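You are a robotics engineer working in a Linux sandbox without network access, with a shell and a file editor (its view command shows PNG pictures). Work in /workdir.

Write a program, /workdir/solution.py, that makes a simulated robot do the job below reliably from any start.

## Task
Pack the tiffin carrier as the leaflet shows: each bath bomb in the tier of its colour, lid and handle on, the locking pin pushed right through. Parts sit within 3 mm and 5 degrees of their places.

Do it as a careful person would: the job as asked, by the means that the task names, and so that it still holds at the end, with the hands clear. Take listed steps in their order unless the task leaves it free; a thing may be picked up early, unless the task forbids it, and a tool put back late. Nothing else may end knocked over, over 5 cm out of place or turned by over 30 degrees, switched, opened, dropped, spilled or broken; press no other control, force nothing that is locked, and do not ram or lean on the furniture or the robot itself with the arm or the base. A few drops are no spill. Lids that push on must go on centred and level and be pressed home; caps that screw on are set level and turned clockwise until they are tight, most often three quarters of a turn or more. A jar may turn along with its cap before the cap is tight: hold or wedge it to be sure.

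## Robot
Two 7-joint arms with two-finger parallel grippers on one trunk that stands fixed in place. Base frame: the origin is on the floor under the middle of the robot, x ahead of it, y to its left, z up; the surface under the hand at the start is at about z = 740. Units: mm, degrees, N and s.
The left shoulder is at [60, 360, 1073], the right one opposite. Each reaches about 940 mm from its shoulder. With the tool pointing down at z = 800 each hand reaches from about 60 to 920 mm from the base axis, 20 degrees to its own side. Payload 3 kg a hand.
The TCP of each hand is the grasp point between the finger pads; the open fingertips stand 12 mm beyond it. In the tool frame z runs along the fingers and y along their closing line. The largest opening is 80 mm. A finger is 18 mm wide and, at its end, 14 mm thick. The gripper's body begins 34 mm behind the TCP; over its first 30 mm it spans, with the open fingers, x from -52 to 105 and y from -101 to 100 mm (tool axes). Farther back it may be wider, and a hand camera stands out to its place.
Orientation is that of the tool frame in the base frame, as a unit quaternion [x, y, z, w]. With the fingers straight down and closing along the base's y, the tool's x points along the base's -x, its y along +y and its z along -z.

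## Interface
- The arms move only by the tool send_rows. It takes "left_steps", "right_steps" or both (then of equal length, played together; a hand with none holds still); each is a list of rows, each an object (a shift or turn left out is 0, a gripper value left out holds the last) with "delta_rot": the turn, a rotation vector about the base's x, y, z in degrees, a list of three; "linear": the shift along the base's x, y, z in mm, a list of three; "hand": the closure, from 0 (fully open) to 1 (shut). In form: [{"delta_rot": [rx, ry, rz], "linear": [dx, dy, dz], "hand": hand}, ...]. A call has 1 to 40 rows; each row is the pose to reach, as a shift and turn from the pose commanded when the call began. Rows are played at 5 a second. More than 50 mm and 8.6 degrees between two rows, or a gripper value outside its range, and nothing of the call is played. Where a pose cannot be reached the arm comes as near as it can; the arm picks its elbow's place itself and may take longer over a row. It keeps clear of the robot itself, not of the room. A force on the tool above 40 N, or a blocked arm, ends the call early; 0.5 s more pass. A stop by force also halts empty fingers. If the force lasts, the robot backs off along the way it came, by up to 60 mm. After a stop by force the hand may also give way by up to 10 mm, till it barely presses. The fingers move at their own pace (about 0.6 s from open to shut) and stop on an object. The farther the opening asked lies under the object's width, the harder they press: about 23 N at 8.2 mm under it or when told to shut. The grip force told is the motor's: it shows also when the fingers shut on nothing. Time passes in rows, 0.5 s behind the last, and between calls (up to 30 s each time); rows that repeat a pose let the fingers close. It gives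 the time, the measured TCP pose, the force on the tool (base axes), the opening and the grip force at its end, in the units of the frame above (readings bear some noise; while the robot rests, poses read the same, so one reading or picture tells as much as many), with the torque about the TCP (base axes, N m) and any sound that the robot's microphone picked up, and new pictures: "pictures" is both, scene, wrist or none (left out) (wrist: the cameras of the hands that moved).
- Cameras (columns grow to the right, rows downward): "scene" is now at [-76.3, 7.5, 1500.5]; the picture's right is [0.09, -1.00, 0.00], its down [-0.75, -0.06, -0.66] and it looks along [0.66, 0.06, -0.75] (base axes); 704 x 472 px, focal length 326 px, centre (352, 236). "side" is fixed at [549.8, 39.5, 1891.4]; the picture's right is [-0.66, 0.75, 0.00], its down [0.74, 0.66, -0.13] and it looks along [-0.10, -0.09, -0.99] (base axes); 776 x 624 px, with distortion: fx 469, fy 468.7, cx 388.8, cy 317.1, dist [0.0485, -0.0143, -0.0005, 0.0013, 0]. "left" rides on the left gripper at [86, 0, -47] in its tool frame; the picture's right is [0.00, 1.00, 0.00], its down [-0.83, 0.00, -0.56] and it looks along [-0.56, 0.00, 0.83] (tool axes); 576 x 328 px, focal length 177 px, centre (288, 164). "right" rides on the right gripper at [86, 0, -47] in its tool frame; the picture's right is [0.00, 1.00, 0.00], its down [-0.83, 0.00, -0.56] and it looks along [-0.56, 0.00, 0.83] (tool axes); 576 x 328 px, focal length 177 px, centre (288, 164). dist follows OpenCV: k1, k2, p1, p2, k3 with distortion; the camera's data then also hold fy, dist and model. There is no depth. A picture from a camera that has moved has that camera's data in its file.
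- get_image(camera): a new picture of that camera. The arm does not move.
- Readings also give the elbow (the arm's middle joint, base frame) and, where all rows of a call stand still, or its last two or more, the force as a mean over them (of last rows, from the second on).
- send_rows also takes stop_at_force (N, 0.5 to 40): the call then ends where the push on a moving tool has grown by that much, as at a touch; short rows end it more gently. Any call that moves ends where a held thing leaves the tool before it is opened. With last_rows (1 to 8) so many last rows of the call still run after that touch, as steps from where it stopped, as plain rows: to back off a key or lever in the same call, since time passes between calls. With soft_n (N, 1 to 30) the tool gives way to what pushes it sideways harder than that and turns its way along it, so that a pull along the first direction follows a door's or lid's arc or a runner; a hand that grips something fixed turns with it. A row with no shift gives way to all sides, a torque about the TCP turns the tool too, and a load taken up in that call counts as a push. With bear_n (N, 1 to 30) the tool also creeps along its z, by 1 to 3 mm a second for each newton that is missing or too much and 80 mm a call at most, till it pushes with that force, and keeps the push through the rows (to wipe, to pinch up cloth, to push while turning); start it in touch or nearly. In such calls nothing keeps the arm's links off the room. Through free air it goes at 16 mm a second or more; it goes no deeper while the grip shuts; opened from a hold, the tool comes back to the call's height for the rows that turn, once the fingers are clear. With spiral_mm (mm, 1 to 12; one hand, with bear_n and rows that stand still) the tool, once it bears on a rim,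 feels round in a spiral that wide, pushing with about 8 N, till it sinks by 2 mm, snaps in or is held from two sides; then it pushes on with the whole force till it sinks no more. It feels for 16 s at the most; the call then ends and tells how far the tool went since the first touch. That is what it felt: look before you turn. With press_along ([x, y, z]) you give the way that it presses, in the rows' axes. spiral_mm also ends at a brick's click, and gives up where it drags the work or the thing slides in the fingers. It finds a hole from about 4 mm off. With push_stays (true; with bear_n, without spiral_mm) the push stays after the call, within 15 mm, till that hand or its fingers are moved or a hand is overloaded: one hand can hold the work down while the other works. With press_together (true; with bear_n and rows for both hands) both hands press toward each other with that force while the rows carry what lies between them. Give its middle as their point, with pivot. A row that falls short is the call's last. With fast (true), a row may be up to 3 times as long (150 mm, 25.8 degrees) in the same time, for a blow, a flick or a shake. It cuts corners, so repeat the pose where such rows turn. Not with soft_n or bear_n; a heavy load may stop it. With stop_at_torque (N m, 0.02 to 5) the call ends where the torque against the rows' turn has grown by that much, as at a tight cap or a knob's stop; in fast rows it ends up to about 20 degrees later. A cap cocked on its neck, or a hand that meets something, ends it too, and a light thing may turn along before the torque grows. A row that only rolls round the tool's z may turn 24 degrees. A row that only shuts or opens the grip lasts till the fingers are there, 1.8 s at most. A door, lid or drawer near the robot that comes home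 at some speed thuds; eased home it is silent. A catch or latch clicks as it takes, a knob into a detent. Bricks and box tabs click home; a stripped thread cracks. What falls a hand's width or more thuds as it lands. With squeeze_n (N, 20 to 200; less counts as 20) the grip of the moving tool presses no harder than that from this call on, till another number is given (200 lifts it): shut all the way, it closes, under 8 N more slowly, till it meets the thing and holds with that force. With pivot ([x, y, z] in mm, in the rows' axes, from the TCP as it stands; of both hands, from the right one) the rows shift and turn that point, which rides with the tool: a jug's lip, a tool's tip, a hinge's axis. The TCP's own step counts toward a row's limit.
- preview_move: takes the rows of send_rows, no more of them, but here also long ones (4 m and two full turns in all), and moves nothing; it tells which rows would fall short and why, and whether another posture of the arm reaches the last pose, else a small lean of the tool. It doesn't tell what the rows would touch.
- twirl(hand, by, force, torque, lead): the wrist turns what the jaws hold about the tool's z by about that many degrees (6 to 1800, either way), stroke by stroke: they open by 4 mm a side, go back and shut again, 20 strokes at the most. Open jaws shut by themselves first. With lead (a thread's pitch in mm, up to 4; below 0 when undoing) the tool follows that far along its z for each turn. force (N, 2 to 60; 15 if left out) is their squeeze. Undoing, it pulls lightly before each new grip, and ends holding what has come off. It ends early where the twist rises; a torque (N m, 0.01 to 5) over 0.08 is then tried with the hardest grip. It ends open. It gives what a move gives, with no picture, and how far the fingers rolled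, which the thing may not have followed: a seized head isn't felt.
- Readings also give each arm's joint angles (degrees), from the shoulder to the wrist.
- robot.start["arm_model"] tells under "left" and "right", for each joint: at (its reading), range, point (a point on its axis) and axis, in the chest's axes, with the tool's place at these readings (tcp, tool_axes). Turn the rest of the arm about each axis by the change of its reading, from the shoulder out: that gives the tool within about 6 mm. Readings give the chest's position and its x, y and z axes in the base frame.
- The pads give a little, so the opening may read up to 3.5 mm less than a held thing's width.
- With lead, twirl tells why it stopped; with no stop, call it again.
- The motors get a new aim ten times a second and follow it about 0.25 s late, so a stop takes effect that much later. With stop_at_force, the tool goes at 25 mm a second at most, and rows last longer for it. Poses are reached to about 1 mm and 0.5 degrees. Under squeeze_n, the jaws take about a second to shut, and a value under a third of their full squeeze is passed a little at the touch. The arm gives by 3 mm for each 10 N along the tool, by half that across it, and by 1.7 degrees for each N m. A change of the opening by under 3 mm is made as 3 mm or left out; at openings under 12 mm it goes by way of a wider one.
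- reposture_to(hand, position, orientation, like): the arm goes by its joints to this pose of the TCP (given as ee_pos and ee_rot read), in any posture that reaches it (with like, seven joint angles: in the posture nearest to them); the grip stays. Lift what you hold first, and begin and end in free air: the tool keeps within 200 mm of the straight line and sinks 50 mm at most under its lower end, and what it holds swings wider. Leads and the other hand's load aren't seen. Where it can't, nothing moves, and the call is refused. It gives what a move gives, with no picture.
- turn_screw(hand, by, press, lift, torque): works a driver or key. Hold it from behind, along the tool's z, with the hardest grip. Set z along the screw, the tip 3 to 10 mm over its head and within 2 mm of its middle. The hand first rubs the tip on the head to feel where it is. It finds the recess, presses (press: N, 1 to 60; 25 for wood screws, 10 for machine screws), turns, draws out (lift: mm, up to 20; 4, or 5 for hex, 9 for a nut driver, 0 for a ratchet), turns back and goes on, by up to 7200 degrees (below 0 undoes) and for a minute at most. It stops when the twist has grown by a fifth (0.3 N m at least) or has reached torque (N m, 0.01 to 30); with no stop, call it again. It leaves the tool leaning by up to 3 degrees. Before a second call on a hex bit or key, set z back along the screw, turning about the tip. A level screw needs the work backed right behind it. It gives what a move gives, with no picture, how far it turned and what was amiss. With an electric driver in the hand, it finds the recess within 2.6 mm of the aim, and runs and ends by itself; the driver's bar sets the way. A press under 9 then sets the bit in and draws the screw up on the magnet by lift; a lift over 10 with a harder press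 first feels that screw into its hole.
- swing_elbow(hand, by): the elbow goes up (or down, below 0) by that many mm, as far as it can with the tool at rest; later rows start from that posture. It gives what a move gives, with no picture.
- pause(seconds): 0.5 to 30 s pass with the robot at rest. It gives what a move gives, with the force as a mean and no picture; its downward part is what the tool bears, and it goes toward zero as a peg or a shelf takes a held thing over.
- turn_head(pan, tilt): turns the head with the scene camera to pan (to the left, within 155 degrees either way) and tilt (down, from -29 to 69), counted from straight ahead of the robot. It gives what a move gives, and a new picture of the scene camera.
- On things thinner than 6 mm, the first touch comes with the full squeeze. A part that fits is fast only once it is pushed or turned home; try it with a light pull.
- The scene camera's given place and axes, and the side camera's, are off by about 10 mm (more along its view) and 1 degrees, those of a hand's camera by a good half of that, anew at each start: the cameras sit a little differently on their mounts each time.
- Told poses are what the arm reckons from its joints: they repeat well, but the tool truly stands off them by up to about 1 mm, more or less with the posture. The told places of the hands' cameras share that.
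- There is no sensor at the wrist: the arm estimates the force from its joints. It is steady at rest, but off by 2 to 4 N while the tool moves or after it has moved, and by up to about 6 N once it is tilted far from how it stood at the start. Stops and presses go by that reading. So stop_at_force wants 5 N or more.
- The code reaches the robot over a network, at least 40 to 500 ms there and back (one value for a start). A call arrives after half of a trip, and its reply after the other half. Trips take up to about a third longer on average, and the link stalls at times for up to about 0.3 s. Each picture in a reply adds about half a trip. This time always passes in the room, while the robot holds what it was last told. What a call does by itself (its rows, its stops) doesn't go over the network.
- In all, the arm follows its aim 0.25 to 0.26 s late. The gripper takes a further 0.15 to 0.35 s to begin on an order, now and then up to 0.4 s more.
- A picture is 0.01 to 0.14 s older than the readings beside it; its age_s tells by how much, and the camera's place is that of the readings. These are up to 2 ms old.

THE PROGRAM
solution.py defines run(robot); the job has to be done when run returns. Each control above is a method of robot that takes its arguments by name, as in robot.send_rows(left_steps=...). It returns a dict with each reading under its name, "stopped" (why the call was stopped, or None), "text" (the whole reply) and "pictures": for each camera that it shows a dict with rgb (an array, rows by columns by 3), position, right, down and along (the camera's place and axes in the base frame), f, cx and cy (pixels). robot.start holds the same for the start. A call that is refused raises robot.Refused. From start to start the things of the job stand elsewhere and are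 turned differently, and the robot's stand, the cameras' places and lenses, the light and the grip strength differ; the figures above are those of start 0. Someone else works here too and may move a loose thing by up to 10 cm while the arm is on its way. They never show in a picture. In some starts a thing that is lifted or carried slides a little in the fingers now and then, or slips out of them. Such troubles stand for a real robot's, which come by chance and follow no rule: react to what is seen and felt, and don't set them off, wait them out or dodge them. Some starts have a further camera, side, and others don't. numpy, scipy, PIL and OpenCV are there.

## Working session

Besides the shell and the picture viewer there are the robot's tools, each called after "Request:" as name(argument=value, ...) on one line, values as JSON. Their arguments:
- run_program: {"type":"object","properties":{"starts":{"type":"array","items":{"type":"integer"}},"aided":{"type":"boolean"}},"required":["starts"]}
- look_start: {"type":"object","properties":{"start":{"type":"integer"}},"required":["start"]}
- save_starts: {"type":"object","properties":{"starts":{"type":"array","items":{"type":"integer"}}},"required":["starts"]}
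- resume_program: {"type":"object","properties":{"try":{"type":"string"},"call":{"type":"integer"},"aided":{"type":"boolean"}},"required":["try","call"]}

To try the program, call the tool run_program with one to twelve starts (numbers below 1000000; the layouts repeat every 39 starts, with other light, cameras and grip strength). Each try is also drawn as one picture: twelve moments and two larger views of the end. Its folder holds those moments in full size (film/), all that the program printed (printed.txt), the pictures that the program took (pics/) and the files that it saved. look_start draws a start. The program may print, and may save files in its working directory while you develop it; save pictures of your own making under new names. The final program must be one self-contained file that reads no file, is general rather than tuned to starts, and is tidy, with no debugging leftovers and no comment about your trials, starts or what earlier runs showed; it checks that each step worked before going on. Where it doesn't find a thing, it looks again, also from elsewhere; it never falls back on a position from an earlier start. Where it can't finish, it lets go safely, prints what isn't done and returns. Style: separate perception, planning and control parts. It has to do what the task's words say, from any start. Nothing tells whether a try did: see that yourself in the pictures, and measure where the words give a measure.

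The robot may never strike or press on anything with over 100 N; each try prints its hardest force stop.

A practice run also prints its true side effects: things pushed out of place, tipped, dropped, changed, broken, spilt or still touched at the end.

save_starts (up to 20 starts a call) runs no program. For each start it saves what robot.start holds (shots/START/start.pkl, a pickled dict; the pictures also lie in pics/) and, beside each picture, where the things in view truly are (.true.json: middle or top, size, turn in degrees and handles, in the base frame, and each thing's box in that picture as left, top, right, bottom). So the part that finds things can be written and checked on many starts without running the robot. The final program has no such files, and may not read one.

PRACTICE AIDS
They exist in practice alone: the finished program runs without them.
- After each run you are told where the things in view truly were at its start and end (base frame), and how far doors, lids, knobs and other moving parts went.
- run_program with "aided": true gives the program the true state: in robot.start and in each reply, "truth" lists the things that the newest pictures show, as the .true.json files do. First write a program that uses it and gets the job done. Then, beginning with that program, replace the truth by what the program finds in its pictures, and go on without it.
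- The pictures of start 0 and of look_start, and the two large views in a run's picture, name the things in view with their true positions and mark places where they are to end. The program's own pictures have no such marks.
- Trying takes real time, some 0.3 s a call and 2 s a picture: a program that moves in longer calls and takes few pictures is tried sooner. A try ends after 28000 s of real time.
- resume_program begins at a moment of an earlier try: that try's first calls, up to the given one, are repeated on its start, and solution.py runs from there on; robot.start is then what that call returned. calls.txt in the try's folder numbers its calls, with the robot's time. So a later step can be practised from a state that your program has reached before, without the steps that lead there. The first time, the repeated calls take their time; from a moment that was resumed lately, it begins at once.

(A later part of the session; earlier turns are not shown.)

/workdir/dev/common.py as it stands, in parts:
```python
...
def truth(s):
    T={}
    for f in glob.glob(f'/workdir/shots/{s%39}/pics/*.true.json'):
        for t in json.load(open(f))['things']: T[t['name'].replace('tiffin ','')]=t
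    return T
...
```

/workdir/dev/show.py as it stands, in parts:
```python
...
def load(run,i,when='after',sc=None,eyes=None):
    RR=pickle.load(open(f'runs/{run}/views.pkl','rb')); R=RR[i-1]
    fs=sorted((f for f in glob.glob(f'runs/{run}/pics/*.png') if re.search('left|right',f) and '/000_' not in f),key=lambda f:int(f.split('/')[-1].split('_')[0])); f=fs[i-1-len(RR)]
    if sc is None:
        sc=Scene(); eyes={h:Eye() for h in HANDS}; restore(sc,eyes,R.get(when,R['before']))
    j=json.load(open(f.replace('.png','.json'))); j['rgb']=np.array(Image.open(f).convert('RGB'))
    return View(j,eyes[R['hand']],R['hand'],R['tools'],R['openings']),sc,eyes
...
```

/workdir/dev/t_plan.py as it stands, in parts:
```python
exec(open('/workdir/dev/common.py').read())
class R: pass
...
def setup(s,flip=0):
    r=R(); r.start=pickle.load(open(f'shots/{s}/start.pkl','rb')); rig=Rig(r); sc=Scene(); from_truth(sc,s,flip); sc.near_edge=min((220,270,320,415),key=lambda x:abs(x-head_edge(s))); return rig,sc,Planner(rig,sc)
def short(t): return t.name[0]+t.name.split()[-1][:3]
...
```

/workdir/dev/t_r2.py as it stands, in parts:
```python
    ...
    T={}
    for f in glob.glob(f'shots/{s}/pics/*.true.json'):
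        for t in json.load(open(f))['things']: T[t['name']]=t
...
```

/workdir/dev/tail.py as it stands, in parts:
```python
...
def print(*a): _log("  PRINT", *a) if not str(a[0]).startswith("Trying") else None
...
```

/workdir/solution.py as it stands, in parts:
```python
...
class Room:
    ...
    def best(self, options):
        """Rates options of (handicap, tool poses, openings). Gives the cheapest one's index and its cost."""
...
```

Request:
run_program(starts=[1010,1011,1012,1013,1014,1015,1016,1017,1018,1019])

```text
start 1010: the program ran to its end; ended at 889 s after 485 calls; force stops 0; side effects: none; picture: runs/077_start1010/film.png
truly, at the start (base frame, mm): tiffin frame middle [667.0, 30.0, 834.0], turned 176.0 degrees; green tier middle [683.0, 311.0, 759.0], turned 110.0 degrees; green bath bomb middle [443.0, -6.0, 751.0], turned 177.0 degrees; yellow tier middle [523.0, 112.0, 759.0], turned -154.0 degrees; yellow bath bomb middle [590.0, -182.0, 751.0], turned -82.0 degrees; pink tier middle [679.0, 174.0, 759.0], turned -171.0 degrees; pink bath bomb middle [400.0, -147.0, 751.0], turned 106.0 degrees; blue tier middle [434.0, 249.0, 759.0], turned -89.0 degrees; blue bath bomb middle [543.0, -53.0, 751.0], turned 105.0 degrees; tiffin lid middle [525.0, -367.0, 755.0], turned 102.0 degrees; tiffin handle middle [732.0, -246.0, 782.0], turned 167.0 degrees; locking pin middle [654.0, -182.0, 763.0], turned -86.0 degrees; handle rest middle [677.0, -177.0, 752.0], turned -86.0 degrees; leaflet middle [897.0, 58.0, 873.0], turned -84.0 degrees
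truly, at the end (base frame, mm): tiffin frame middle [667.0, 30.0, 834.0], turned 176.0 degrees; green tier middle [667.0, 30.0, 765.0], turned -4.0 degrees; green bath bomb middle [666.0, 29.0, 764.0], turned 93.0 degrees; yellow tier middle [668.0, 30.0, 799.0], turned 176.0 degrees; yellow bath bomb middle [667.0, 30.0, 798.0], turned -90.0 degrees; pink tier middle [668.0, 30.0, 833.0], turned 176.0 degrees; pink bath bomb middle [667.0, 29.0, 832.0], turned 122.0 degrees; blue tier middle [667.0, 30.0, 867.0], turned -4.0 degrees; blue bath bomb middle [668.0, 31.0, 866.0], turned -165.0 degrees; tiffin lid middle [668.0, 30.0, 895.0], turned 126.0 degrees; tiffin handle middle [668.0, 31.0, 942.0], turned 176.0 degrees; locking pin middle [664.0, 29.0, 916.0], turned 176.0 degrees
Trying anew: the yellow bath bomb stayed in the fingers.
Trying anew: an earlier step has come undone.

start 1011: the program ran to its end; ended at 789 s after 402 calls; force stops 0; side effects: none; picture: runs/077_start1011/film.png
truly, at the start (base frame, mm): tiffin frame middle [353.0, -31.0, 834.0], turned 33.0 degrees; green tier middle [607.0, 299.0, 759.0], turned -124.0 degrees; green bath bomb middle [471.0, -34.0, 751.0], turned 153.0 degrees; yellow tier middle [383.0, 132.0, 759.0], turned 24.0 degrees; yellow bath bomb middle [511.0, -263.0, 751.0], turned -127.0 degrees; pink tier middle [601.0, 104.0, 759.0], turned -146.0 degrees; pink bath bomb middle [362.0, -204.0, 751.0], turned -30.0 degrees; blue tier middle [385.0, 307.0, 759.0], turned 69.0 degrees; blue bath bomb middle [512.0, -134.0, 751.0], turned 11.0 degrees; tiffin lid middle [436.0, -437.0, 755.0], turned 131.0 degrees; tiffin handle middle [617.0, -286.0, 778.0], turned 44.0 degrees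; locking pin middle [595.0, -86.0, 763.0], turned -76.0 degrees; handle rest middle [616.0, -77.0, 752.0], turned -76.0 degrees; leaflet middle [816.0, 21.0, 873.0], turned -90.0 degrees
truly, at the end (base frame, mm): tiffin frame middle [353.0, -31.0, 834.0], turned 33.0 degrees; green tier middle [353.0, -30.0, 765.0], turned -147.0 degrees; green bath bomb middle [352.0, -30.0, 764.0], turned 151.0 degrees; yellow tier middle [354.0, -31.0, 799.0], turned 33.0 degrees; yellow bath bomb middle [354.0, -32.0, 798.0], turned -118.0 degrees; pink tier middle [353.0, -31.0, 833.0], turned -148.0 degrees; pink bath bomb middle [353.0, -31.0, 832.0], turned -32.0 degrees; blue tier middle [353.0, -31.0, 867.0], turned 33.0 degrees; blue bath bomb middle [353.0, -31.0, 866.0], turned -41.0 degrees; tiffin lid middle [353.0, -31.0, 895.0], turned 143.0 degrees; tiffin handle middle [353.0, -31.0, 942.0], turned 33.0 degrees; locking pin middle [355.0, -28.0, 916.0], turned 33.0 degrees

start 1012: the program ran to its end; ended at 817 s after 449 calls; force stops 0; side effects: none; picture: runs/077_start1012/film.png
truly, at the start (base frame, mm): tiffin frame middle [592.0, 128.0, 834.0], turned -58.0 degrees; green tier middle [616.0, 463.0, 759.0], turned 54.0 degrees; green bath bomb middle [353.0, 110.0, 751.0], turned -178.0 degrees; yellow tier middle [438.0, 257.0, 759.0], turned 117.0 degrees; yellow bath bomb middle [402.0, -275.0, 751.0], turned 177.0 degrees; pink tier middle [630.0, 296.0, 759.0], turned -85.0 degrees; pink bath bomb middle [394.0, 26.0, 751.0], turned -16.0 degrees; blue tier middle [456.0, 473.0, 759.0], turned -110.0 degrees; blue bath bomb middle [392.0, -54.0, 751.0], turned 105.0 degrees; tiffin lid middle [526.0, -244.0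, 755.0], turned -89.0 degrees; tiffin handle middle [690.0, -48.0, 782.0], turned 170.0 degrees; locking pin middle [657.0, -144.0, 745.0], turned 80.0 degrees; handle rest middle [621.0, -60.0, 752.0], turned -98.0 degrees; leaflet middle [863.0, 138.0, 873.0], turned -88.0 degrees
truly, at the end (base frame, mm): tiffin frame middle [592.0, 128.0, 834.0], turned -58.0 degrees; green tier middle [592.0, 128.0, 765.0], turned -58.0 degrees; green bath bomb middle [592.0, 127.0, 764.0], turned 103.0 degrees; yellow tier middle [591.0, 128.0, 799.0], turned 122.0 degrees; yellow bath bomb middle [591.0, 128.0, 798.0], turned 162.0 degrees; pink tier middle [592.0, 128.0, 833.0], turned -58.0 degrees; pink bath bomb middle [591.0, 129.0, 832.0], turned 39.0 degrees; blue tier middle [592.0, 128.0, 867.0], turned -58.0 degrees; blue bath bomb middle [593.0, 128.0, 866.0], turned -147.0 degrees; tiffin lid middle [592.0, 128.0, 895.0], turned -55.0 degrees; tiffin handle middle [592.0, 129.0, 942.0], turned 122.0 degrees; locking pin middle [593.0, 125.0, 916.0], turned -58.0 degrees
Trying anew: the green bath bomb stayed in the fingers.
Trying anew: the pink bath bomb stayed in the fingers.

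start 1013: the program ran to its end; ended at 926 s after 454 calls; force stops 0; side effects: none; picture: runs/077_start1013/film.png
truly, at the start (base frame, mm): tiffin frame middle [491.0, 86.0, 834.0], turned -174.0 degrees; green tier middle [666.0, 404.0, 759.0], turned -22.0 degrees; green bath bomb middle [462.0, -66.0, 751.0], turned 16.0 degrees; yellow tier middle [525.0, 231.0, 759.0], turned -86.0 degrees; yellow bath bomb middle [419.0, -166.0, 751.0], turned 144.0 degrees; pink tier middle [645.0, 205.0, 759.0], turned 78.0 degrees; pink bath bomb middle [580.0, -210.0, 751.0], turned -78.0 degrees; blue tier middle [499.0, 394.0, 759.0], turned 84.0 degrees; blue bath bomb middle [595.0, 32.0, 751.0], turned 28.0 degrees; tiffin lid middle [596.0, -325.0, 755.0], turned -135.0 degrees; tiffin handle middle [699.0, -203.0, 778.0], turned -90.0 degrees; locking pin middle [677.0, -17.0, 763.0], turned -87.0 degrees; handle rest middle [700.0, -12.0, 752.0], turned -87.0 degrees
truly, at the end (base frame, mm): tiffin frame middle [492.0, 84.0, 834.0], turned -173.0 degrees; green tier middle [492.0, 84.0, 765.0], turned -173.0 degrees; green bath bomb middle [492.0, 85.0, 764.0], turned -130.0 degrees; yellow tier middle [492.0, 84.0, 799.0], turned -173.0 degrees; yellow bath bomb middle [491.0, 83.0, 798.0], turned 44.0 degrees; pink tier middle [491.0, 84.0, 833.0], turned 7.0 degrees; pink bath bomb middle [489.0, 83.0, 832.0], turned -139.0 degrees; blue tier middle [492.0, 83.0, 867.0], turned 7.0 degrees; blue bath bomb middle [492.0, 84.0, 866.0], turned -36.0 degrees; tiffin lid middle [491.0, 84.0, 895.0], turned -135.0 degrees; tiffin handle middle [492.0, 85.0, 942.0], turned -173.0 degrees; locking pin middle [489.0, 83.0,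 916.0], turned -173.0 degrees
Trying anew: the yellow bath bomb isn't where it was.

start 1014: the program ran to its end; ended at 778 s after 409 calls; force stops 0; side effects: none; picture: runs/077_start1014/film.png
truly, at the start (base frame, mm): tiffin frame middle [644.0, 48.0, 834.0], turned 86.0 degrees; green tier middle [724.0, 439.0, 759.0], turned -61.0 degrees; green bath bomb middle [449.0, -9.0, 751.0], turned -10.0 degrees; yellow tier middle [525.0, 249.0, 759.0], turned -100.0 degrees; yellow bath bomb middle [452.0, -192.0, 751.0], turned 158.0 degrees; pink tier middle [652.0, 247.0, 759.0], turned 175.0 degrees; pink bath bomb middle [386.0, -90.0, 751.0], turned -137.0 degrees; blue tier middle [539.0, 418.0, 759.0], turned -142.0 degrees; blue bath bomb middle [531.0, -39.0, 751.0], turned -112.0 degrees; tiffin lid middle [536.0, -355.0, 755.0], turned 97.0 degrees; tiffin handle middle [593.0, -155.0, 786.0], turned -79.0 degrees; locking pin middle [552.0, -167.0, 763.0], turned -79.0 degrees; handle rest middle [574.0, -159.0, 752.0], turned -79.0 degrees; leaflet middle [869.0, 126.0, 873.0], turned -97.0 degrees
truly, at the end (base frame, mm): tiffin frame middle [644.0, 47.0, 834.0], turned 86.0 degrees; green tier middle [644.0, 48.0, 765.0], turned -94.0 degrees; green bath bomb middle [643.0, 48.0, 764.0], turned -17.0 degrees; yellow tier middle [645.0, 49.0, 799.0], turned -94.0 degrees; yellow bath bomb middle [645.0, 49.0, 798.0], turned 176.0 degrees; pink tier middle [645.0, 48.0, 833.0], turned 87.0 degrees; pink bath bomb middle [644.0, 48.0, 832.0], turned 155.0 degrees; blue tier middle [645.0, 47.0, 867.0], turned -93.0 degrees; blue bath bomb middle [645.0, 48.0, 866.0], turned -45.0 degrees; tiffin lid middle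 [645.0, 46.0, 895.0], turned 103.0 degrees; tiffin handle middle [644.0, 48.0, 942.0], turned -94.0 degrees; locking pin middle [644.0, 44.0, 916.0], turned -94.0 degrees
Trying anew: the green bath bomb isn't where it was.

start 1015: the program ran to its end; ended at 1434 s after 686 calls; force stops 0; side effects: none; picture: runs/077_start1015/film.png
truly, at the start (base frame, mm): tiffin frame middle [582.0, 65.0, 834.0], turned 84.0 degrees; green tier middle [562.0, 415.0, 759.0], turned -95.0 degrees; green bath bomb middle [287.0, 2.0, 751.0], turned 94.0 degrees; yellow tier middle [367.0, 98.0, 759.0], turned 90.0 degrees; yellow bath bomb middle [288.0, -210.0, 751.0], turned 171.0 degrees; pink tier middle [569.0, 221.0, 759.0], turned -89.0 degrees; pink bath bomb middle [363.0, -44.0, 751.0], turned -21.0 degrees; blue tier middle [333.0, 251.0, 759.0], turned 177.0 degrees; blue bath bomb middle [480.0, 39.0, 751.0], turned -179.0 degrees; tiffin lid middle [426.0, -218.0, 755.0], turned -108.0 degrees; tiffin handle middle [599.0, -177.0, 778.0], turned -112.0 degrees; locking pin middle [536.0, -154.0, 763.0], turned -79.0 degrees; handle rest middle [558.0, -146.0, 752.0], turned -79.0 degrees; leaflet middle [789.0, 44.0, 873.0], turned -92.0 degrees
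truly, at the end (base frame, mm): tiffin frame middle [582.0, 65.0, 834.0], turned 84.0 degrees; green tier middle [582.0, 65.0, 765.0], turned -96.0 degrees; green bath bomb middle [581.0, 65.0, 764.0], turned 81.0 degrees; yellow tier middle [583.0, 65.0, 799.0], turned 85.0 degrees; yellow bath bomb middle [584.0, 65.0, 798.0], turned 165.0 degrees; pink tier middle [583.0, 65.0, 833.0], turned 84.0 degrees; pink bath bomb middle [582.0, 65.0, 832.0], turned -177.0 degrees; blue tier middle [583.0, 65.0, 867.0], turned 84.0 degrees; blue bath bomb middle [583.0, 65.0, 866.0], turned 110.0 degrees; tiffin lid middle [582.0, 66.0, 895.0], turned -98.0 degrees; tiffin handle middle [582.0, 65.0, 942.0], turned 84.0 degrees; locking pin middle [582.0, 62.0, 916.0], turned -96.0 degrees
Trying anew: the green bath bomb isn't where it was.
Trying anew: the pink tier has left the fingers.
Trying anew: an earlier step has come undone.
Trying anew: the pink bath bomb isn't in its tier.
Trying anew: the pink bath bomb isn't where it was.
Trying anew: the pink bath bomb has left the fingers.
Trying anew: the handle has left the fingers.

start 1016: the program ran to its end; ended at 920 s after 489 calls; force stops 0; side effects: none; picture: runs/077_start1016/film.png
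truly, at the start (base frame, mm): tiffin frame middle [460.0, 53.0, 834.0], turned 81.0 degrees; green tier middle [586.0, 359.0, 759.0], turned -88.0 degrees; green bath bomb middle [322.0, -22.0, 751.0], turned -16.0 degrees; yellow tier middle [355.0, 231.0, 759.0], turned 78.0 degrees; yellow bath bomb middle [383.0, -223.0, 751.0], turned -74.0 degrees; pink tier middle [589.0, 163.0, 759.0], turned 178.0 degrees; pink bath bomb middle [310.0, -99.0, 751.0], turned 105.0 degrees; blue tier middle [357.0, 370.0, 759.0], turned -80.0 degrees; blue bath bomb middle [454.0, -58.0, 751.0], turned 7.0 degrees; tiffin lid middle [592.0, -257.0, 755.0], turned -109.0 degrees; tiffin handle middle [605.0, -64.0, 782.0], turned 139.0 degrees; locking pin middle [521.0, -110.0, 745.0], turned -80.0 degrees; leaflet middle [795.0, 93.0, 873.0], turned -91.0 degrees; handle rest middle [566.0, -92.0, 752.0], turned -76.0 degrees
truly, at the end (base frame, mm): tiffin frame middle [460.0, 53.0, 834.0], turned 81.0 degrees; green tier middle [460.0, 53.0, 765.0], turned -99.0 degrees; green bath bomb middle [460.0, 54.0, 764.0], turned -29.0 degrees; yellow tier middle [461.0, 53.0, 799.0], turned 81.0 degrees; yellow bath bomb middle [460.0, 53.0, 798.0], turned -57.0 degrees; pink tier middle [460.0, 53.0, 833.0], turned 81.0 degrees; pink bath bomb middle [460.0, 54.0, 832.0], turned -1.0 degrees; blue tier middle [460.0, 53.0, 867.0], turned -99.0 degrees; blue bath bomb middle [460.0, 54.0, 866.0], turned -109.0 degrees; tiffin lid middle [460.0, 53.0, 895.0], turned -63.0 degrees; tiffin handle middle [460.0, 54.0, 942.0], turned 81.0 degrees; locking pin middle [459.0, 50.0, 916.0], turned -99.0 degrees
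Trying anew: the yellow bath bomb stayed in the fingers.
Trying anew: the blue bath bomb stayed in the fingers.
Trying anew: an earlier step has come undone.

start 1017: the program ran to its end; ended at 822 s after 425 calls; force stops 0; side effects: none; picture: runs/077_start1017/film.png
truly, at the start (base frame, mm): tiffin frame middle [597.0, 156.0, 834.0], turned -102.0 degrees; green tier middle [761.0, 459.0, 759.0], turned -23.0 degrees; green bath bomb middle [493.0, 47.0, 751.0], turned -82.0 degrees; yellow tier middle [544.0, 318.0, 759.0], turned -7.0 degrees; yellow bath bomb middle [527.0, -151.0, 751.0], turned 117.0 degrees; pink tier middle [762.0, 197.0, 759.0], turned 149.0 degrees; pink bath bomb middle [639.0, -82.0, 751.0], turned -65.0 degrees; blue tier middle [578.0, 467.0, 759.0], turned -62.0 degrees; blue bath bomb middle [600.0, 15.0, 751.0], turned 96.0 degrees; tiffin lid middle [725.0, -215.0, 755.0], turned -138.0 degrees; tiffin handle middle [862.0, -119.0, 778.0], turned 72.0 degrees; locking pin middle [741.0, -66.0, 753.0], turned -96.0 degrees; handle rest middle [736.0, -28.0, 752.0], turned -96.0 degrees
truly, at the end (base frame, mm): tiffin frame middle [597.0, 155.0, 834.0], turned -104.0 degrees; green tier middle [596.0, 156.0, 765.0], turned -104.0 degrees; green bath bomb middle [596.0, 154.0, 764.0], turned -172.0 degrees; yellow tier middle [596.0, 156.0, 799.0], turned -104.0 degrees; yellow bath bomb middle [596.0, 155.0, 798.0], turned 13.0 degrees; pink tier middle [597.0, 155.0, 833.0], turned 76.0 degrees; pink bath bomb middle [596.0, 154.0, 832.0], turned 103.0 degrees; blue tier middle [596.0, 154.0, 867.0], turned -103.0 degrees; blue bath bomb middle [596.0, 154.0, 866.0], turned 53.0 degrees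; tiffin lid middle [596.0, 154.0, 895.0], turned -106.0 degrees; tiffin handle middle [597.0, 155.0, 942.0], turned 76.0 degrees; locking pin middle [596.0, 152.0, 916.0], turned -104.0 degrees
Trying anew: the green bath bomb stayed in the fingers.

start 1018: the program ran to its end; ended at 786 s after 414 calls; force stops 0; side effects: none; picture: runs/077_start1018/film.png
truly, at the start (base frame, mm): tiffin frame middle [404.0, 64.0, 834.0], turned -83.0 degrees; green tier middle [653.0, 400.0, 759.0], turned 122.0 degrees; green bath bomb middle [299.0, 49.0, 751.0], turned -141.0 degrees; yellow tier middle [353.0, 204.0, 759.0], turned -76.0 degrees; yellow bath bomb middle [290.0, -161.0, 751.0], turned 80.0 degrees; pink tier middle [497.0, 266.0, 759.0], turned 146.0 degrees; pink bath bomb middle [297.0, -46.0, 751.0], turned -2.0 degrees; blue tier middle [315.0, 400.0, 759.0], turned 79.0 degrees; blue bath bomb middle [464.0, -97.0, 751.0], turned 20.0 degrees; tiffin lid middle [579.0, -263.0, 755.0], turned -100.0 degrees; tiffin handle middle [596.0, -146.0, 778.0], turned 52.0 degrees; locking pin middle [577.0, -40.0, 763.0], turned -81.0 degrees; handle rest middle [599.0, -33.0, 752.0], turned -81.0 degrees; leaflet middle [803.0, 2.0, 873.0], turned -94.0 degrees
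truly, at the end (base frame, mm): tiffin frame middle [404.0, 64.0, 834.0], turned -83.0 degrees; green tier middle [403.0, 65.0, 765.0], turned 97.0 degrees; green bath bomb middle [403.0, 64.0, 764.0], turned -145.0 degrees; yellow tier middle [403.0, 64.0, 799.0], turned -83.0 degrees; yellow bath bomb middle [404.0, 64.0, 798.0], turned -12.0 degrees; pink tier middle [404.0, 65.0, 833.0], turned 97.0 degrees; pink bath bomb middle [403.0, 65.0, 832.0], turned -49.0 degrees; blue tier middle [403.0, 64.0, 867.0], turned 97.0 degrees; blue bath bomb middle [403.0, 65.0, 866.0], turned -76.0 degrees; tiffin lid middle [403.0, 64.0, 895.0], turned -80.0 degrees; tiffin handle middle [403.0, 65.0, 942.0], turned 96.0 degrees; locking pin middle [404.0, 61.0, 916.0], turned -83.0 degrees

start 1019: the program ran to its end; ended at 953 s after 445 calls; force stops 0; side effects: none; picture: runs/077_start1019/film.png
truly, at the start (base frame, mm): tiffin frame middle [480.0, 19.0, 834.0], turned -3.0 degrees; green tier middle [596.0, 369.0, 759.0], turned 84.0 degrees; green bath bomb middle [330.0, 28.0, 751.0], turned -179.0 degrees; yellow tier middle [419.0, 145.0, 759.0], turned -98.0 degrees; yellow bath bomb middle [360.0, -296.0, 751.0], turned -70.0 degrees; pink tier middle [592.0, 156.0, 759.0], turned -162.0 degrees; pink bath bomb middle [446.0, -210.0, 751.0], turned 153.0 degrees; blue tier middle [420.0, 287.0, 759.0], turned -114.0 degrees; blue bath bomb middle [518.0, -97.0, 751.0], turned -48.0 degrees; tiffin lid middle [496.0, -331.0, 755.0], turned 176.0 degrees; tiffin handle middle [548.0, -220.0, 778.0], turned 0.0 degrees; locking pin middle [614.0, -140.0, 763.0], turned -62.0 degrees; leaflet middle [852.0, 3.0, 873.0],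 turned -93.0 degrees; handle rest middle [633.0, -126.0, 752.0], turned -62.0 degrees
truly, at the end (base frame, mm): tiffin frame middle [480.0, 21.0, 834.0], turned -4.0 degrees; green tier middle [481.0, 22.0, 765.0], turned -4.0 degrees; green bath bomb middle [481.0, 22.0, 764.0], turned 118.0 degrees; yellow tier middle [481.0, 22.0, 799.0], turned 176.0 degrees; yellow bath bomb middle [480.0, 22.0, 798.0], turned -146.0 degrees; pink tier middle [482.0, 22.0, 833.0], turned 176.0 degrees; pink bath bomb middle [482.0, 22.0, 832.0], turned 137.0 degrees; blue tier middle [481.0, 21.0, 867.0], turned 176.0 degrees; blue bath bomb middle [481.0, 22.0, 866.0], turned -112.0 degrees; tiffin lid middle [481.0, 22.0, 895.0], turned -142.0 degrees; tiffin handle middle [481.0, 21.0, 942.0], turned -4.0 degrees; locking pin middle [478.0, 22.0, 916.0], turned 176.0 degrees
Trying anew: the pink bath bomb isn't where it was.
```

```bash
cd /workdir && cmp solution.py /tmp/final_b.py && python - <<'EOF'
import numpy as np
# frame, yaw, (tier, bomb) x4, lid, handle, pin: true end positions of the last ten tries
D={1010:((667,30),176,(667,30),(666,29),(668,30),(667,30),(668,30),(667,29),(667,30),(668,31),(668,30),(668,31),(664,29)),
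1011:((353,-31),33,(353,-30),(352,-30),(354,-31),(354,-32),(353,-31),(353,-31),(353,-31),(353,-31),(353,-31),(353,-31),(355,-28)),
1012:((592,128),-58,(592,128),(592,127),(591,128),(591,128),(592,128),(591,129),(592,128),(593,128),(592,128),(592,129),(593,125)),
1013:((492,84),-173,(492,84),(492,85),(492,84),(491,83),(491,84),(489,83),(492,83),(492,84),(491,84),(492,85),(489,83)),
1014:((644,47),86,(644,48),(643,48),(645,49),(645,49),(645,48),(644,48),(645,47),(645,48),(645,46),(644,48),(644,44)),
1015:((582,65),84,(582,65),(581,65),(583,65),(584,65),(583,65),(582,65),(583,65),(583,65),(582,66),(582,65),(582,62)),
1016:((460,53),81,(460,53),(460,54),(461,53),(460,53),(460,53),(460,54),(460,53),(460,54),(460,53),(460,54),(459,50)),
1017:((597,155),-104,(596,156),(596,154),(596,156),(596,155),(597,155),(596,154),(596,154),(596,154),(596,154),(597,155),(596,152)),
1018:((404,64),-83,(403,65),(403,64),(403,64),(404,64),(404,65),(403,65),(403,64),(403,65),(403,64),(403,65),(404,61)),
1019:((480,21),-4,(481,22),(481,22),(481,22),(480,22),(482,22),(482,22),(481,21),(481,22),(481,22),(481,21),(478,22))}
n=lambda a,b: np.hypot(*(np.array(a)-b))
for s,(f,yaw,*r) in D.items():
    ax=np.array([np.cos(np.radians(yaw)),np.sin(np.radians(yaw))]); d=np.array(r[10])-f
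    print(s,'tiers %.1f'%max(n(t,f) for t in r[0:8:2]),'bomb-in-tier %.1f'%max(n(b,t) for t,b in zip(r[0:8:2],r[1:8:2])),'lid %.1f handle %.1f'%(n(r[8],f),n(r[9],f)),'pin short of home %.1f'%(abs(d@ax)-3.1))
EOF
python - <<'EOF'
from PIL import Image
ims=[]
for s in range(1010,1020):
    im=Image.open(f'/workdir/runs/077_start{s}/film.png'); w,h=im.size
    ims.append(im.crop((0,600,w,h)).resize((w*5//8,(h-600)*5//8)))
W,H=ims[0].size; M=Image.new('RGB',(2*W,5*H))
for k,im in enumerate(ims): M.paste(im,(k%2*W,k//2*H))
M.save('/workdir/dev/m1.png'); print(M.size)
EOF
```

```text
1010 tiers 1.0 bomb-in-tier 1.4 lid 1.0 handle 1.4 pin short of home -0.2
1011 tiers 1.0 bomb-in-tier 1.0 lid 0.0 handle 0.0 pin short of home 0.2
1012 tiers 1.0 bomb-in-tier 1.4 lid 0.0 handle 1.0 pin short of home -0.0
1013 tiers 1.0 bomb-in-tier 2.2 lid 1.0 handle 1.0 pin short of home -0.0
1014 tiers 2.2 bomb-in-tier 1.0 lid 1.4 handle 1.0 pin short of home -0.1
1015 tiers 1.0 bomb-in-tier 1.0 lid 1.0 handle 0.0 pin short of home -0.1
1016 tiers 1.0 bomb-in-tier 1.0 lid 0.0 handle 1.0 pin short of home 0.0
1017 tiers 1.4 bomb-in-tier 2.0 lid 1.4 handle 0.0 pin short of home 0.1
1018 tiers 1.4 bomb-in-tier 1.0 lid 1.0 handle 1.4 pin short of home -0.1
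1019 tiers 2.2 bomb-in-tier 1.0 lid 1.4 handle 1.0 pin short of home -1.0
(1600, 1250)
```

View /workdir/dev/m1.png

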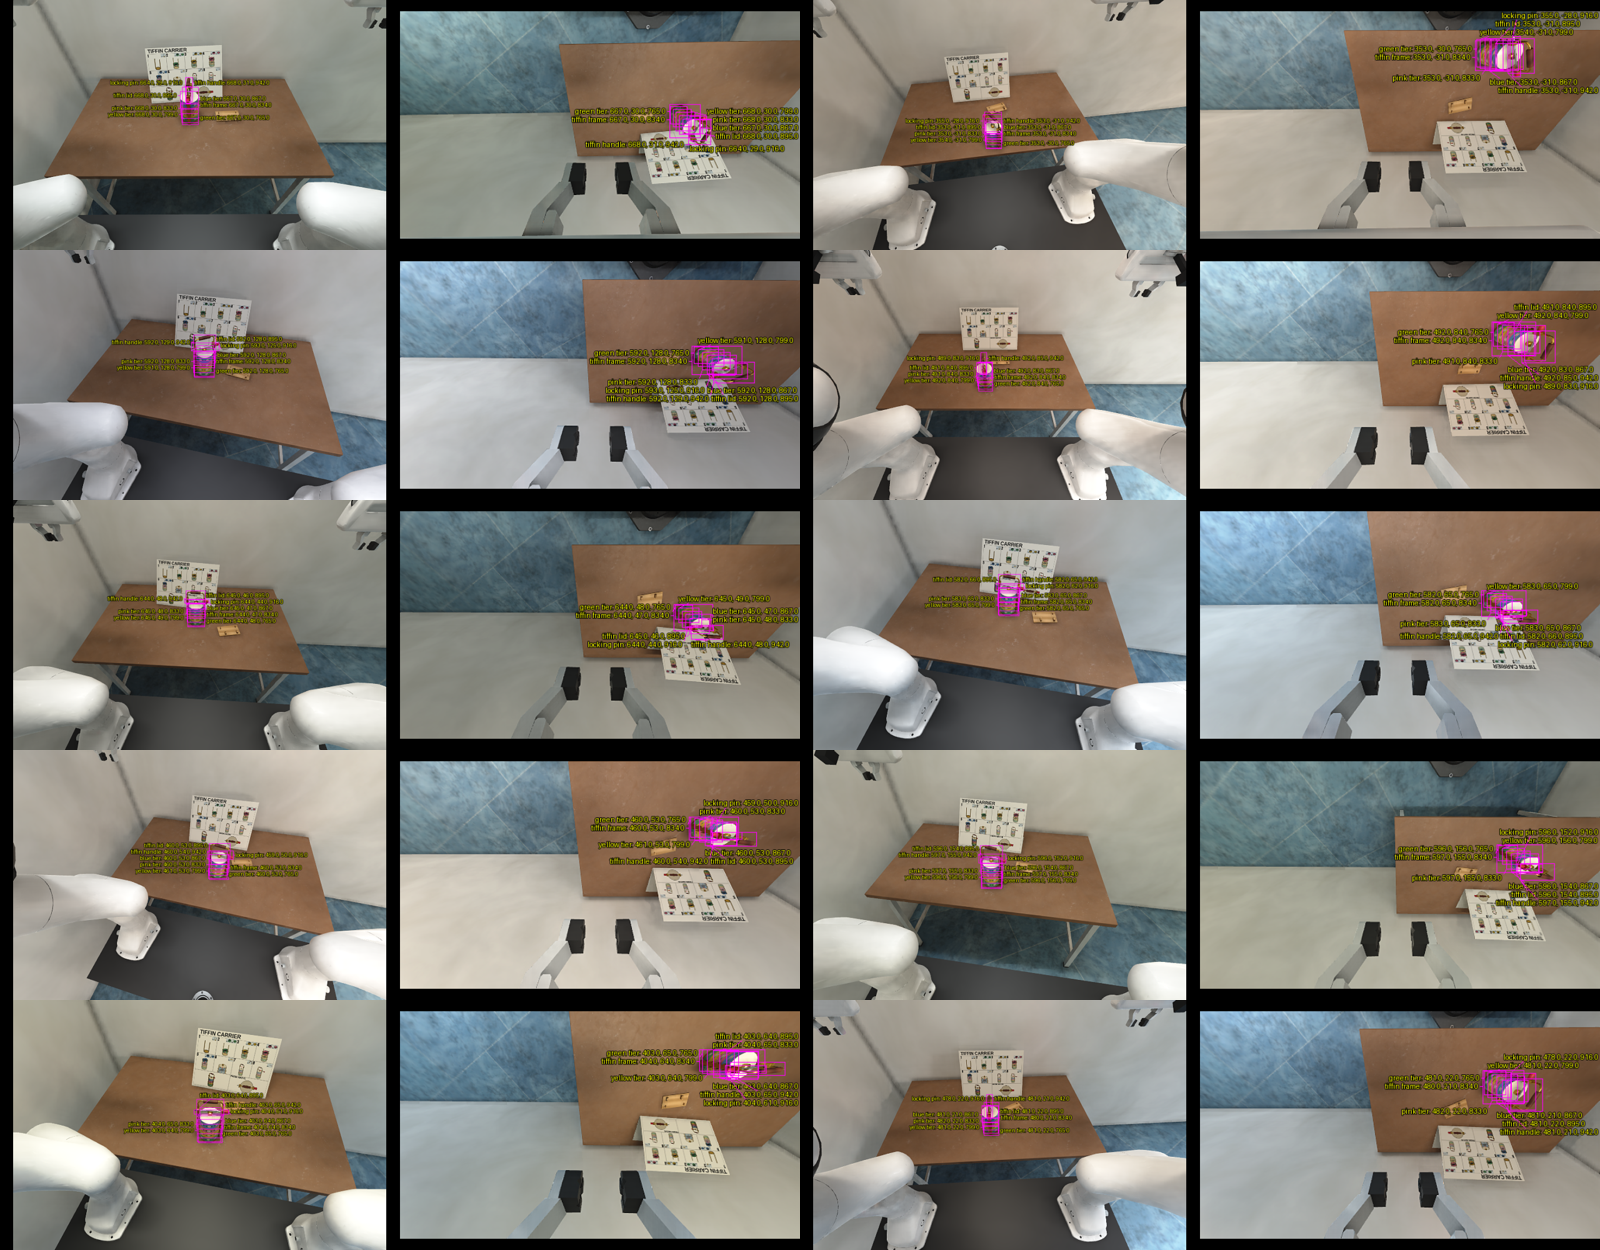

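```bash
cd /workdir && cat > dev/t_order.py <<'EOF'
exec(open('/workdir/dev/common.py').read())
tiles=[]
for s in range(39):
    st=pickle.load(open(f'shots/{s}/start.pkl','rb')); best=None
    for f in glob.glob(f'shots/{s}/pics/*.true.json'):
        for t in json.load(open(f))['things']:
            if t['name']=='leaflet':
                key=[k for k in t if 'box' in k][0]; l,tp,r,b=t[key]; a=(r-l)*(b-tp)
                if 'side' not in f and (best is None or a>best[0]): best=(a,f,(l,tp,r,b))
    if best:
        im=Image.open(best[1].replace('.true.json','.png')).convert('RGB').crop(best[2])
        if 'scene' not in best[1]: im=im.rotate(180)
        im=im.resize((260,190),Image.LANCZOS); ImageDraw.Draw(im).text((2,2),str(s),fill=(255,0,0)); tiles.append(im)
M=Image.new('RGB',(260*6,190*((len(tiles)+5)//6)))
for k,im in enumerate(tiles): M.paste(im,(k%6*260,k//6*190))
M.save('dev/m1.png'); print(len(tiles))
EOF
python dev/t_order.py; grep -nE "open\(|pickle|truth|debug|TODO|start [0-9]|trial|import " solution.py | head -30; head -30 solution.py
```

```text
34
6:import itertools
7:from collections import Counter, namedtuple
8:from contextlib import suppress
9:from functools import cached_property, lru_cache, partial
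11:import cv2
12:import numpy as np
13:from numpy.linalg import inv, norm
14:from scipy.ndimage import median_filter
15:from scipy.spatial import ConvexHull, KDTree
16:from scipy.spatial.transform import Rotation
856:        trials = [(np.eye(4), (2.5, 1.5), 1.2), (np.eye(4), (6, 4, 2.5, 1.5), 1)]
858:            trials += [(pose(drag * part), (4, 2.5, 1.5), 1) for part in (0.25, 0.5, 0.75, 1)]
860:            trials.append((thing.pose @ spin(Z, lug_bearing(views, thing)) @ inv(thing.pose), (4, 2.5, 1.5), 1))
861:        for motion, reaches, favour in trials:
875:        best, trials = (max(CLEAR, share + 0.1), part.solids, part.pose), [(part.solids, shift(z=1) @ part.pose)]
877:            trials.append((part.solids, part.pose @ turned_over(TIER_RIM)))
879:            trials.append(([solid.at(turned_over(BOMB_TOP)) for solid in part.solids], part.pose))
880:        for part.solids, part.pose in trials:
881:            best = max(best, (self.track(views, part)[0], part.solids, part.pose), key=lambda trial: trial[0])
1008:        trials = np.vstack([poses, scatter(thing, parents, scale, rng)])
1009:        scores = resemblance(views, thing, trials)
1010:        poses = trials[np.argsort(-scores)[:8]]
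"""Packs a tiffin carrier with two arms and their hand cameras.

Sections: geometry, models of the parts, perception, planning, control, and the job itself.
Units are mm, degrees and N. A pose is a 4 x 4 matrix.
"""
import itertools
from collections import Counter, namedtuple
from contextlib import suppress
from functools import cached_property, lru_cache, partial

import cv2
import numpy as np
from numpy.linalg import inv, norm
from scipy.ndimage import median_filter
from scipy.spatial import ConvexHull, KDTree
from scipy.spatial.transform import Rotation

# ======================================================================================
# Geometry
# ======================================================================================

X, Y, Z = np.eye(3)


def unit(v):
    v = np.asarray(v, float)
    return v / np.maximum(norm(v, axis=-1, keepdims=True), 1e-12)


def pose(position=(0, 0, 0), rotation=np.eye(3)):
```

View /workdir/dev/m1.png

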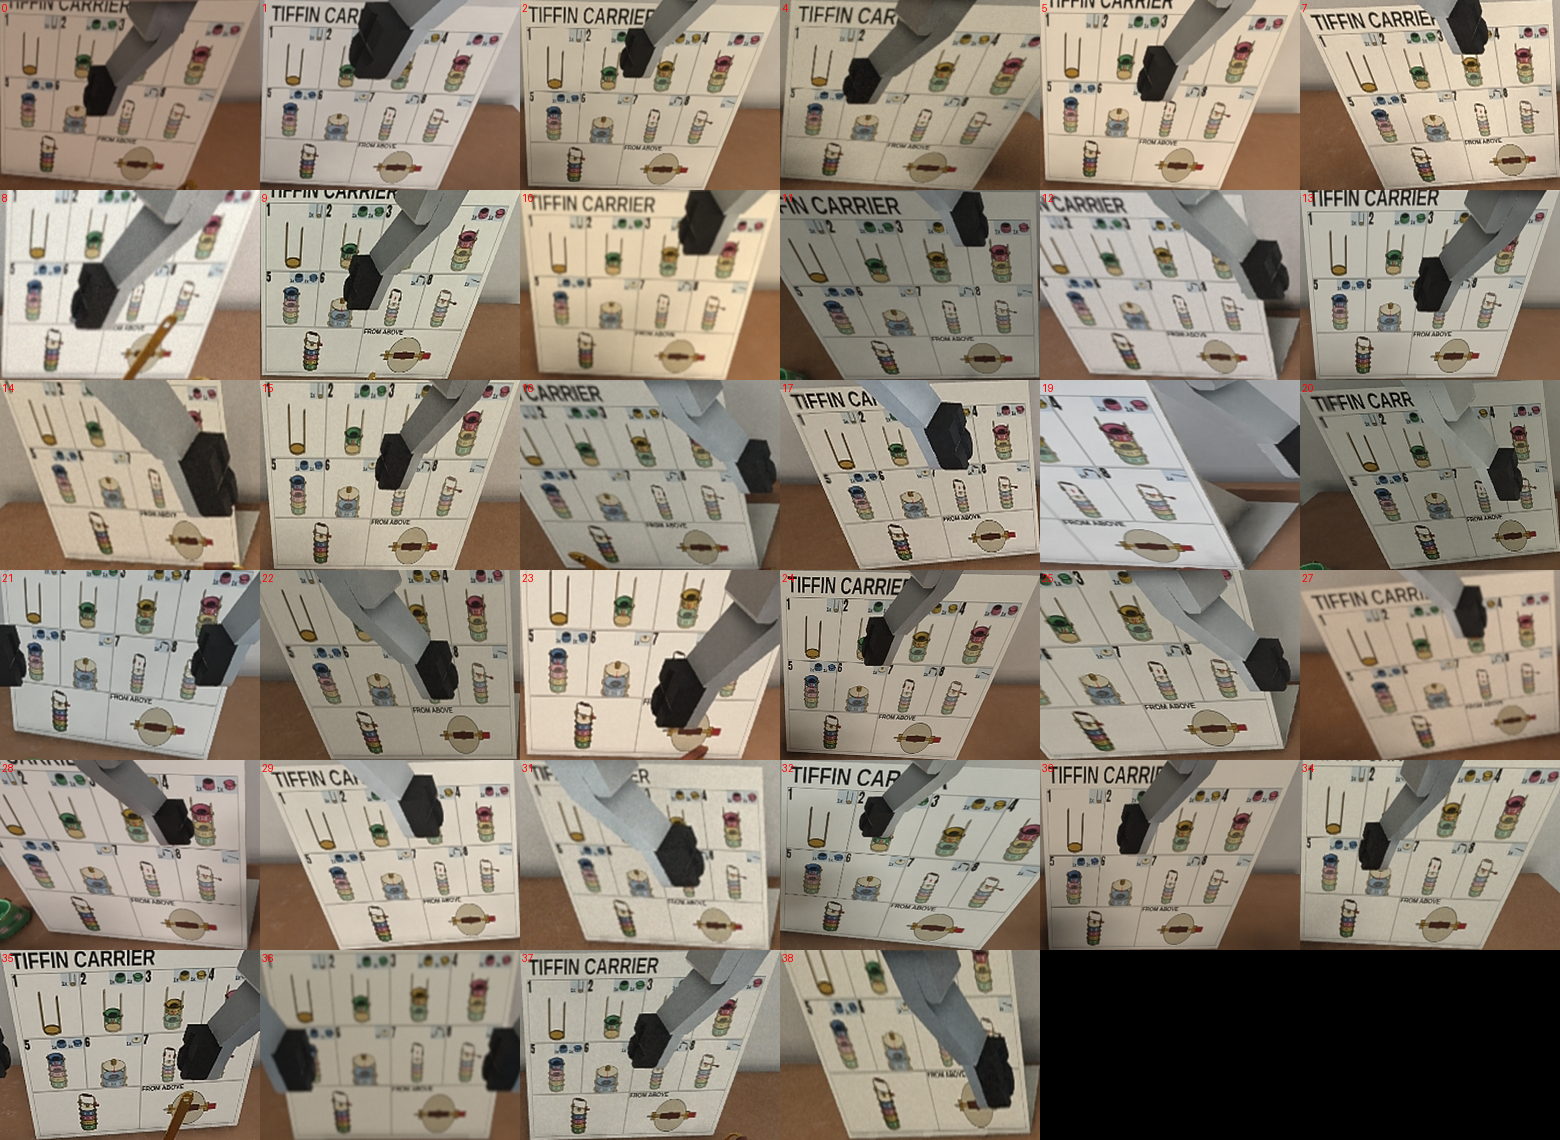

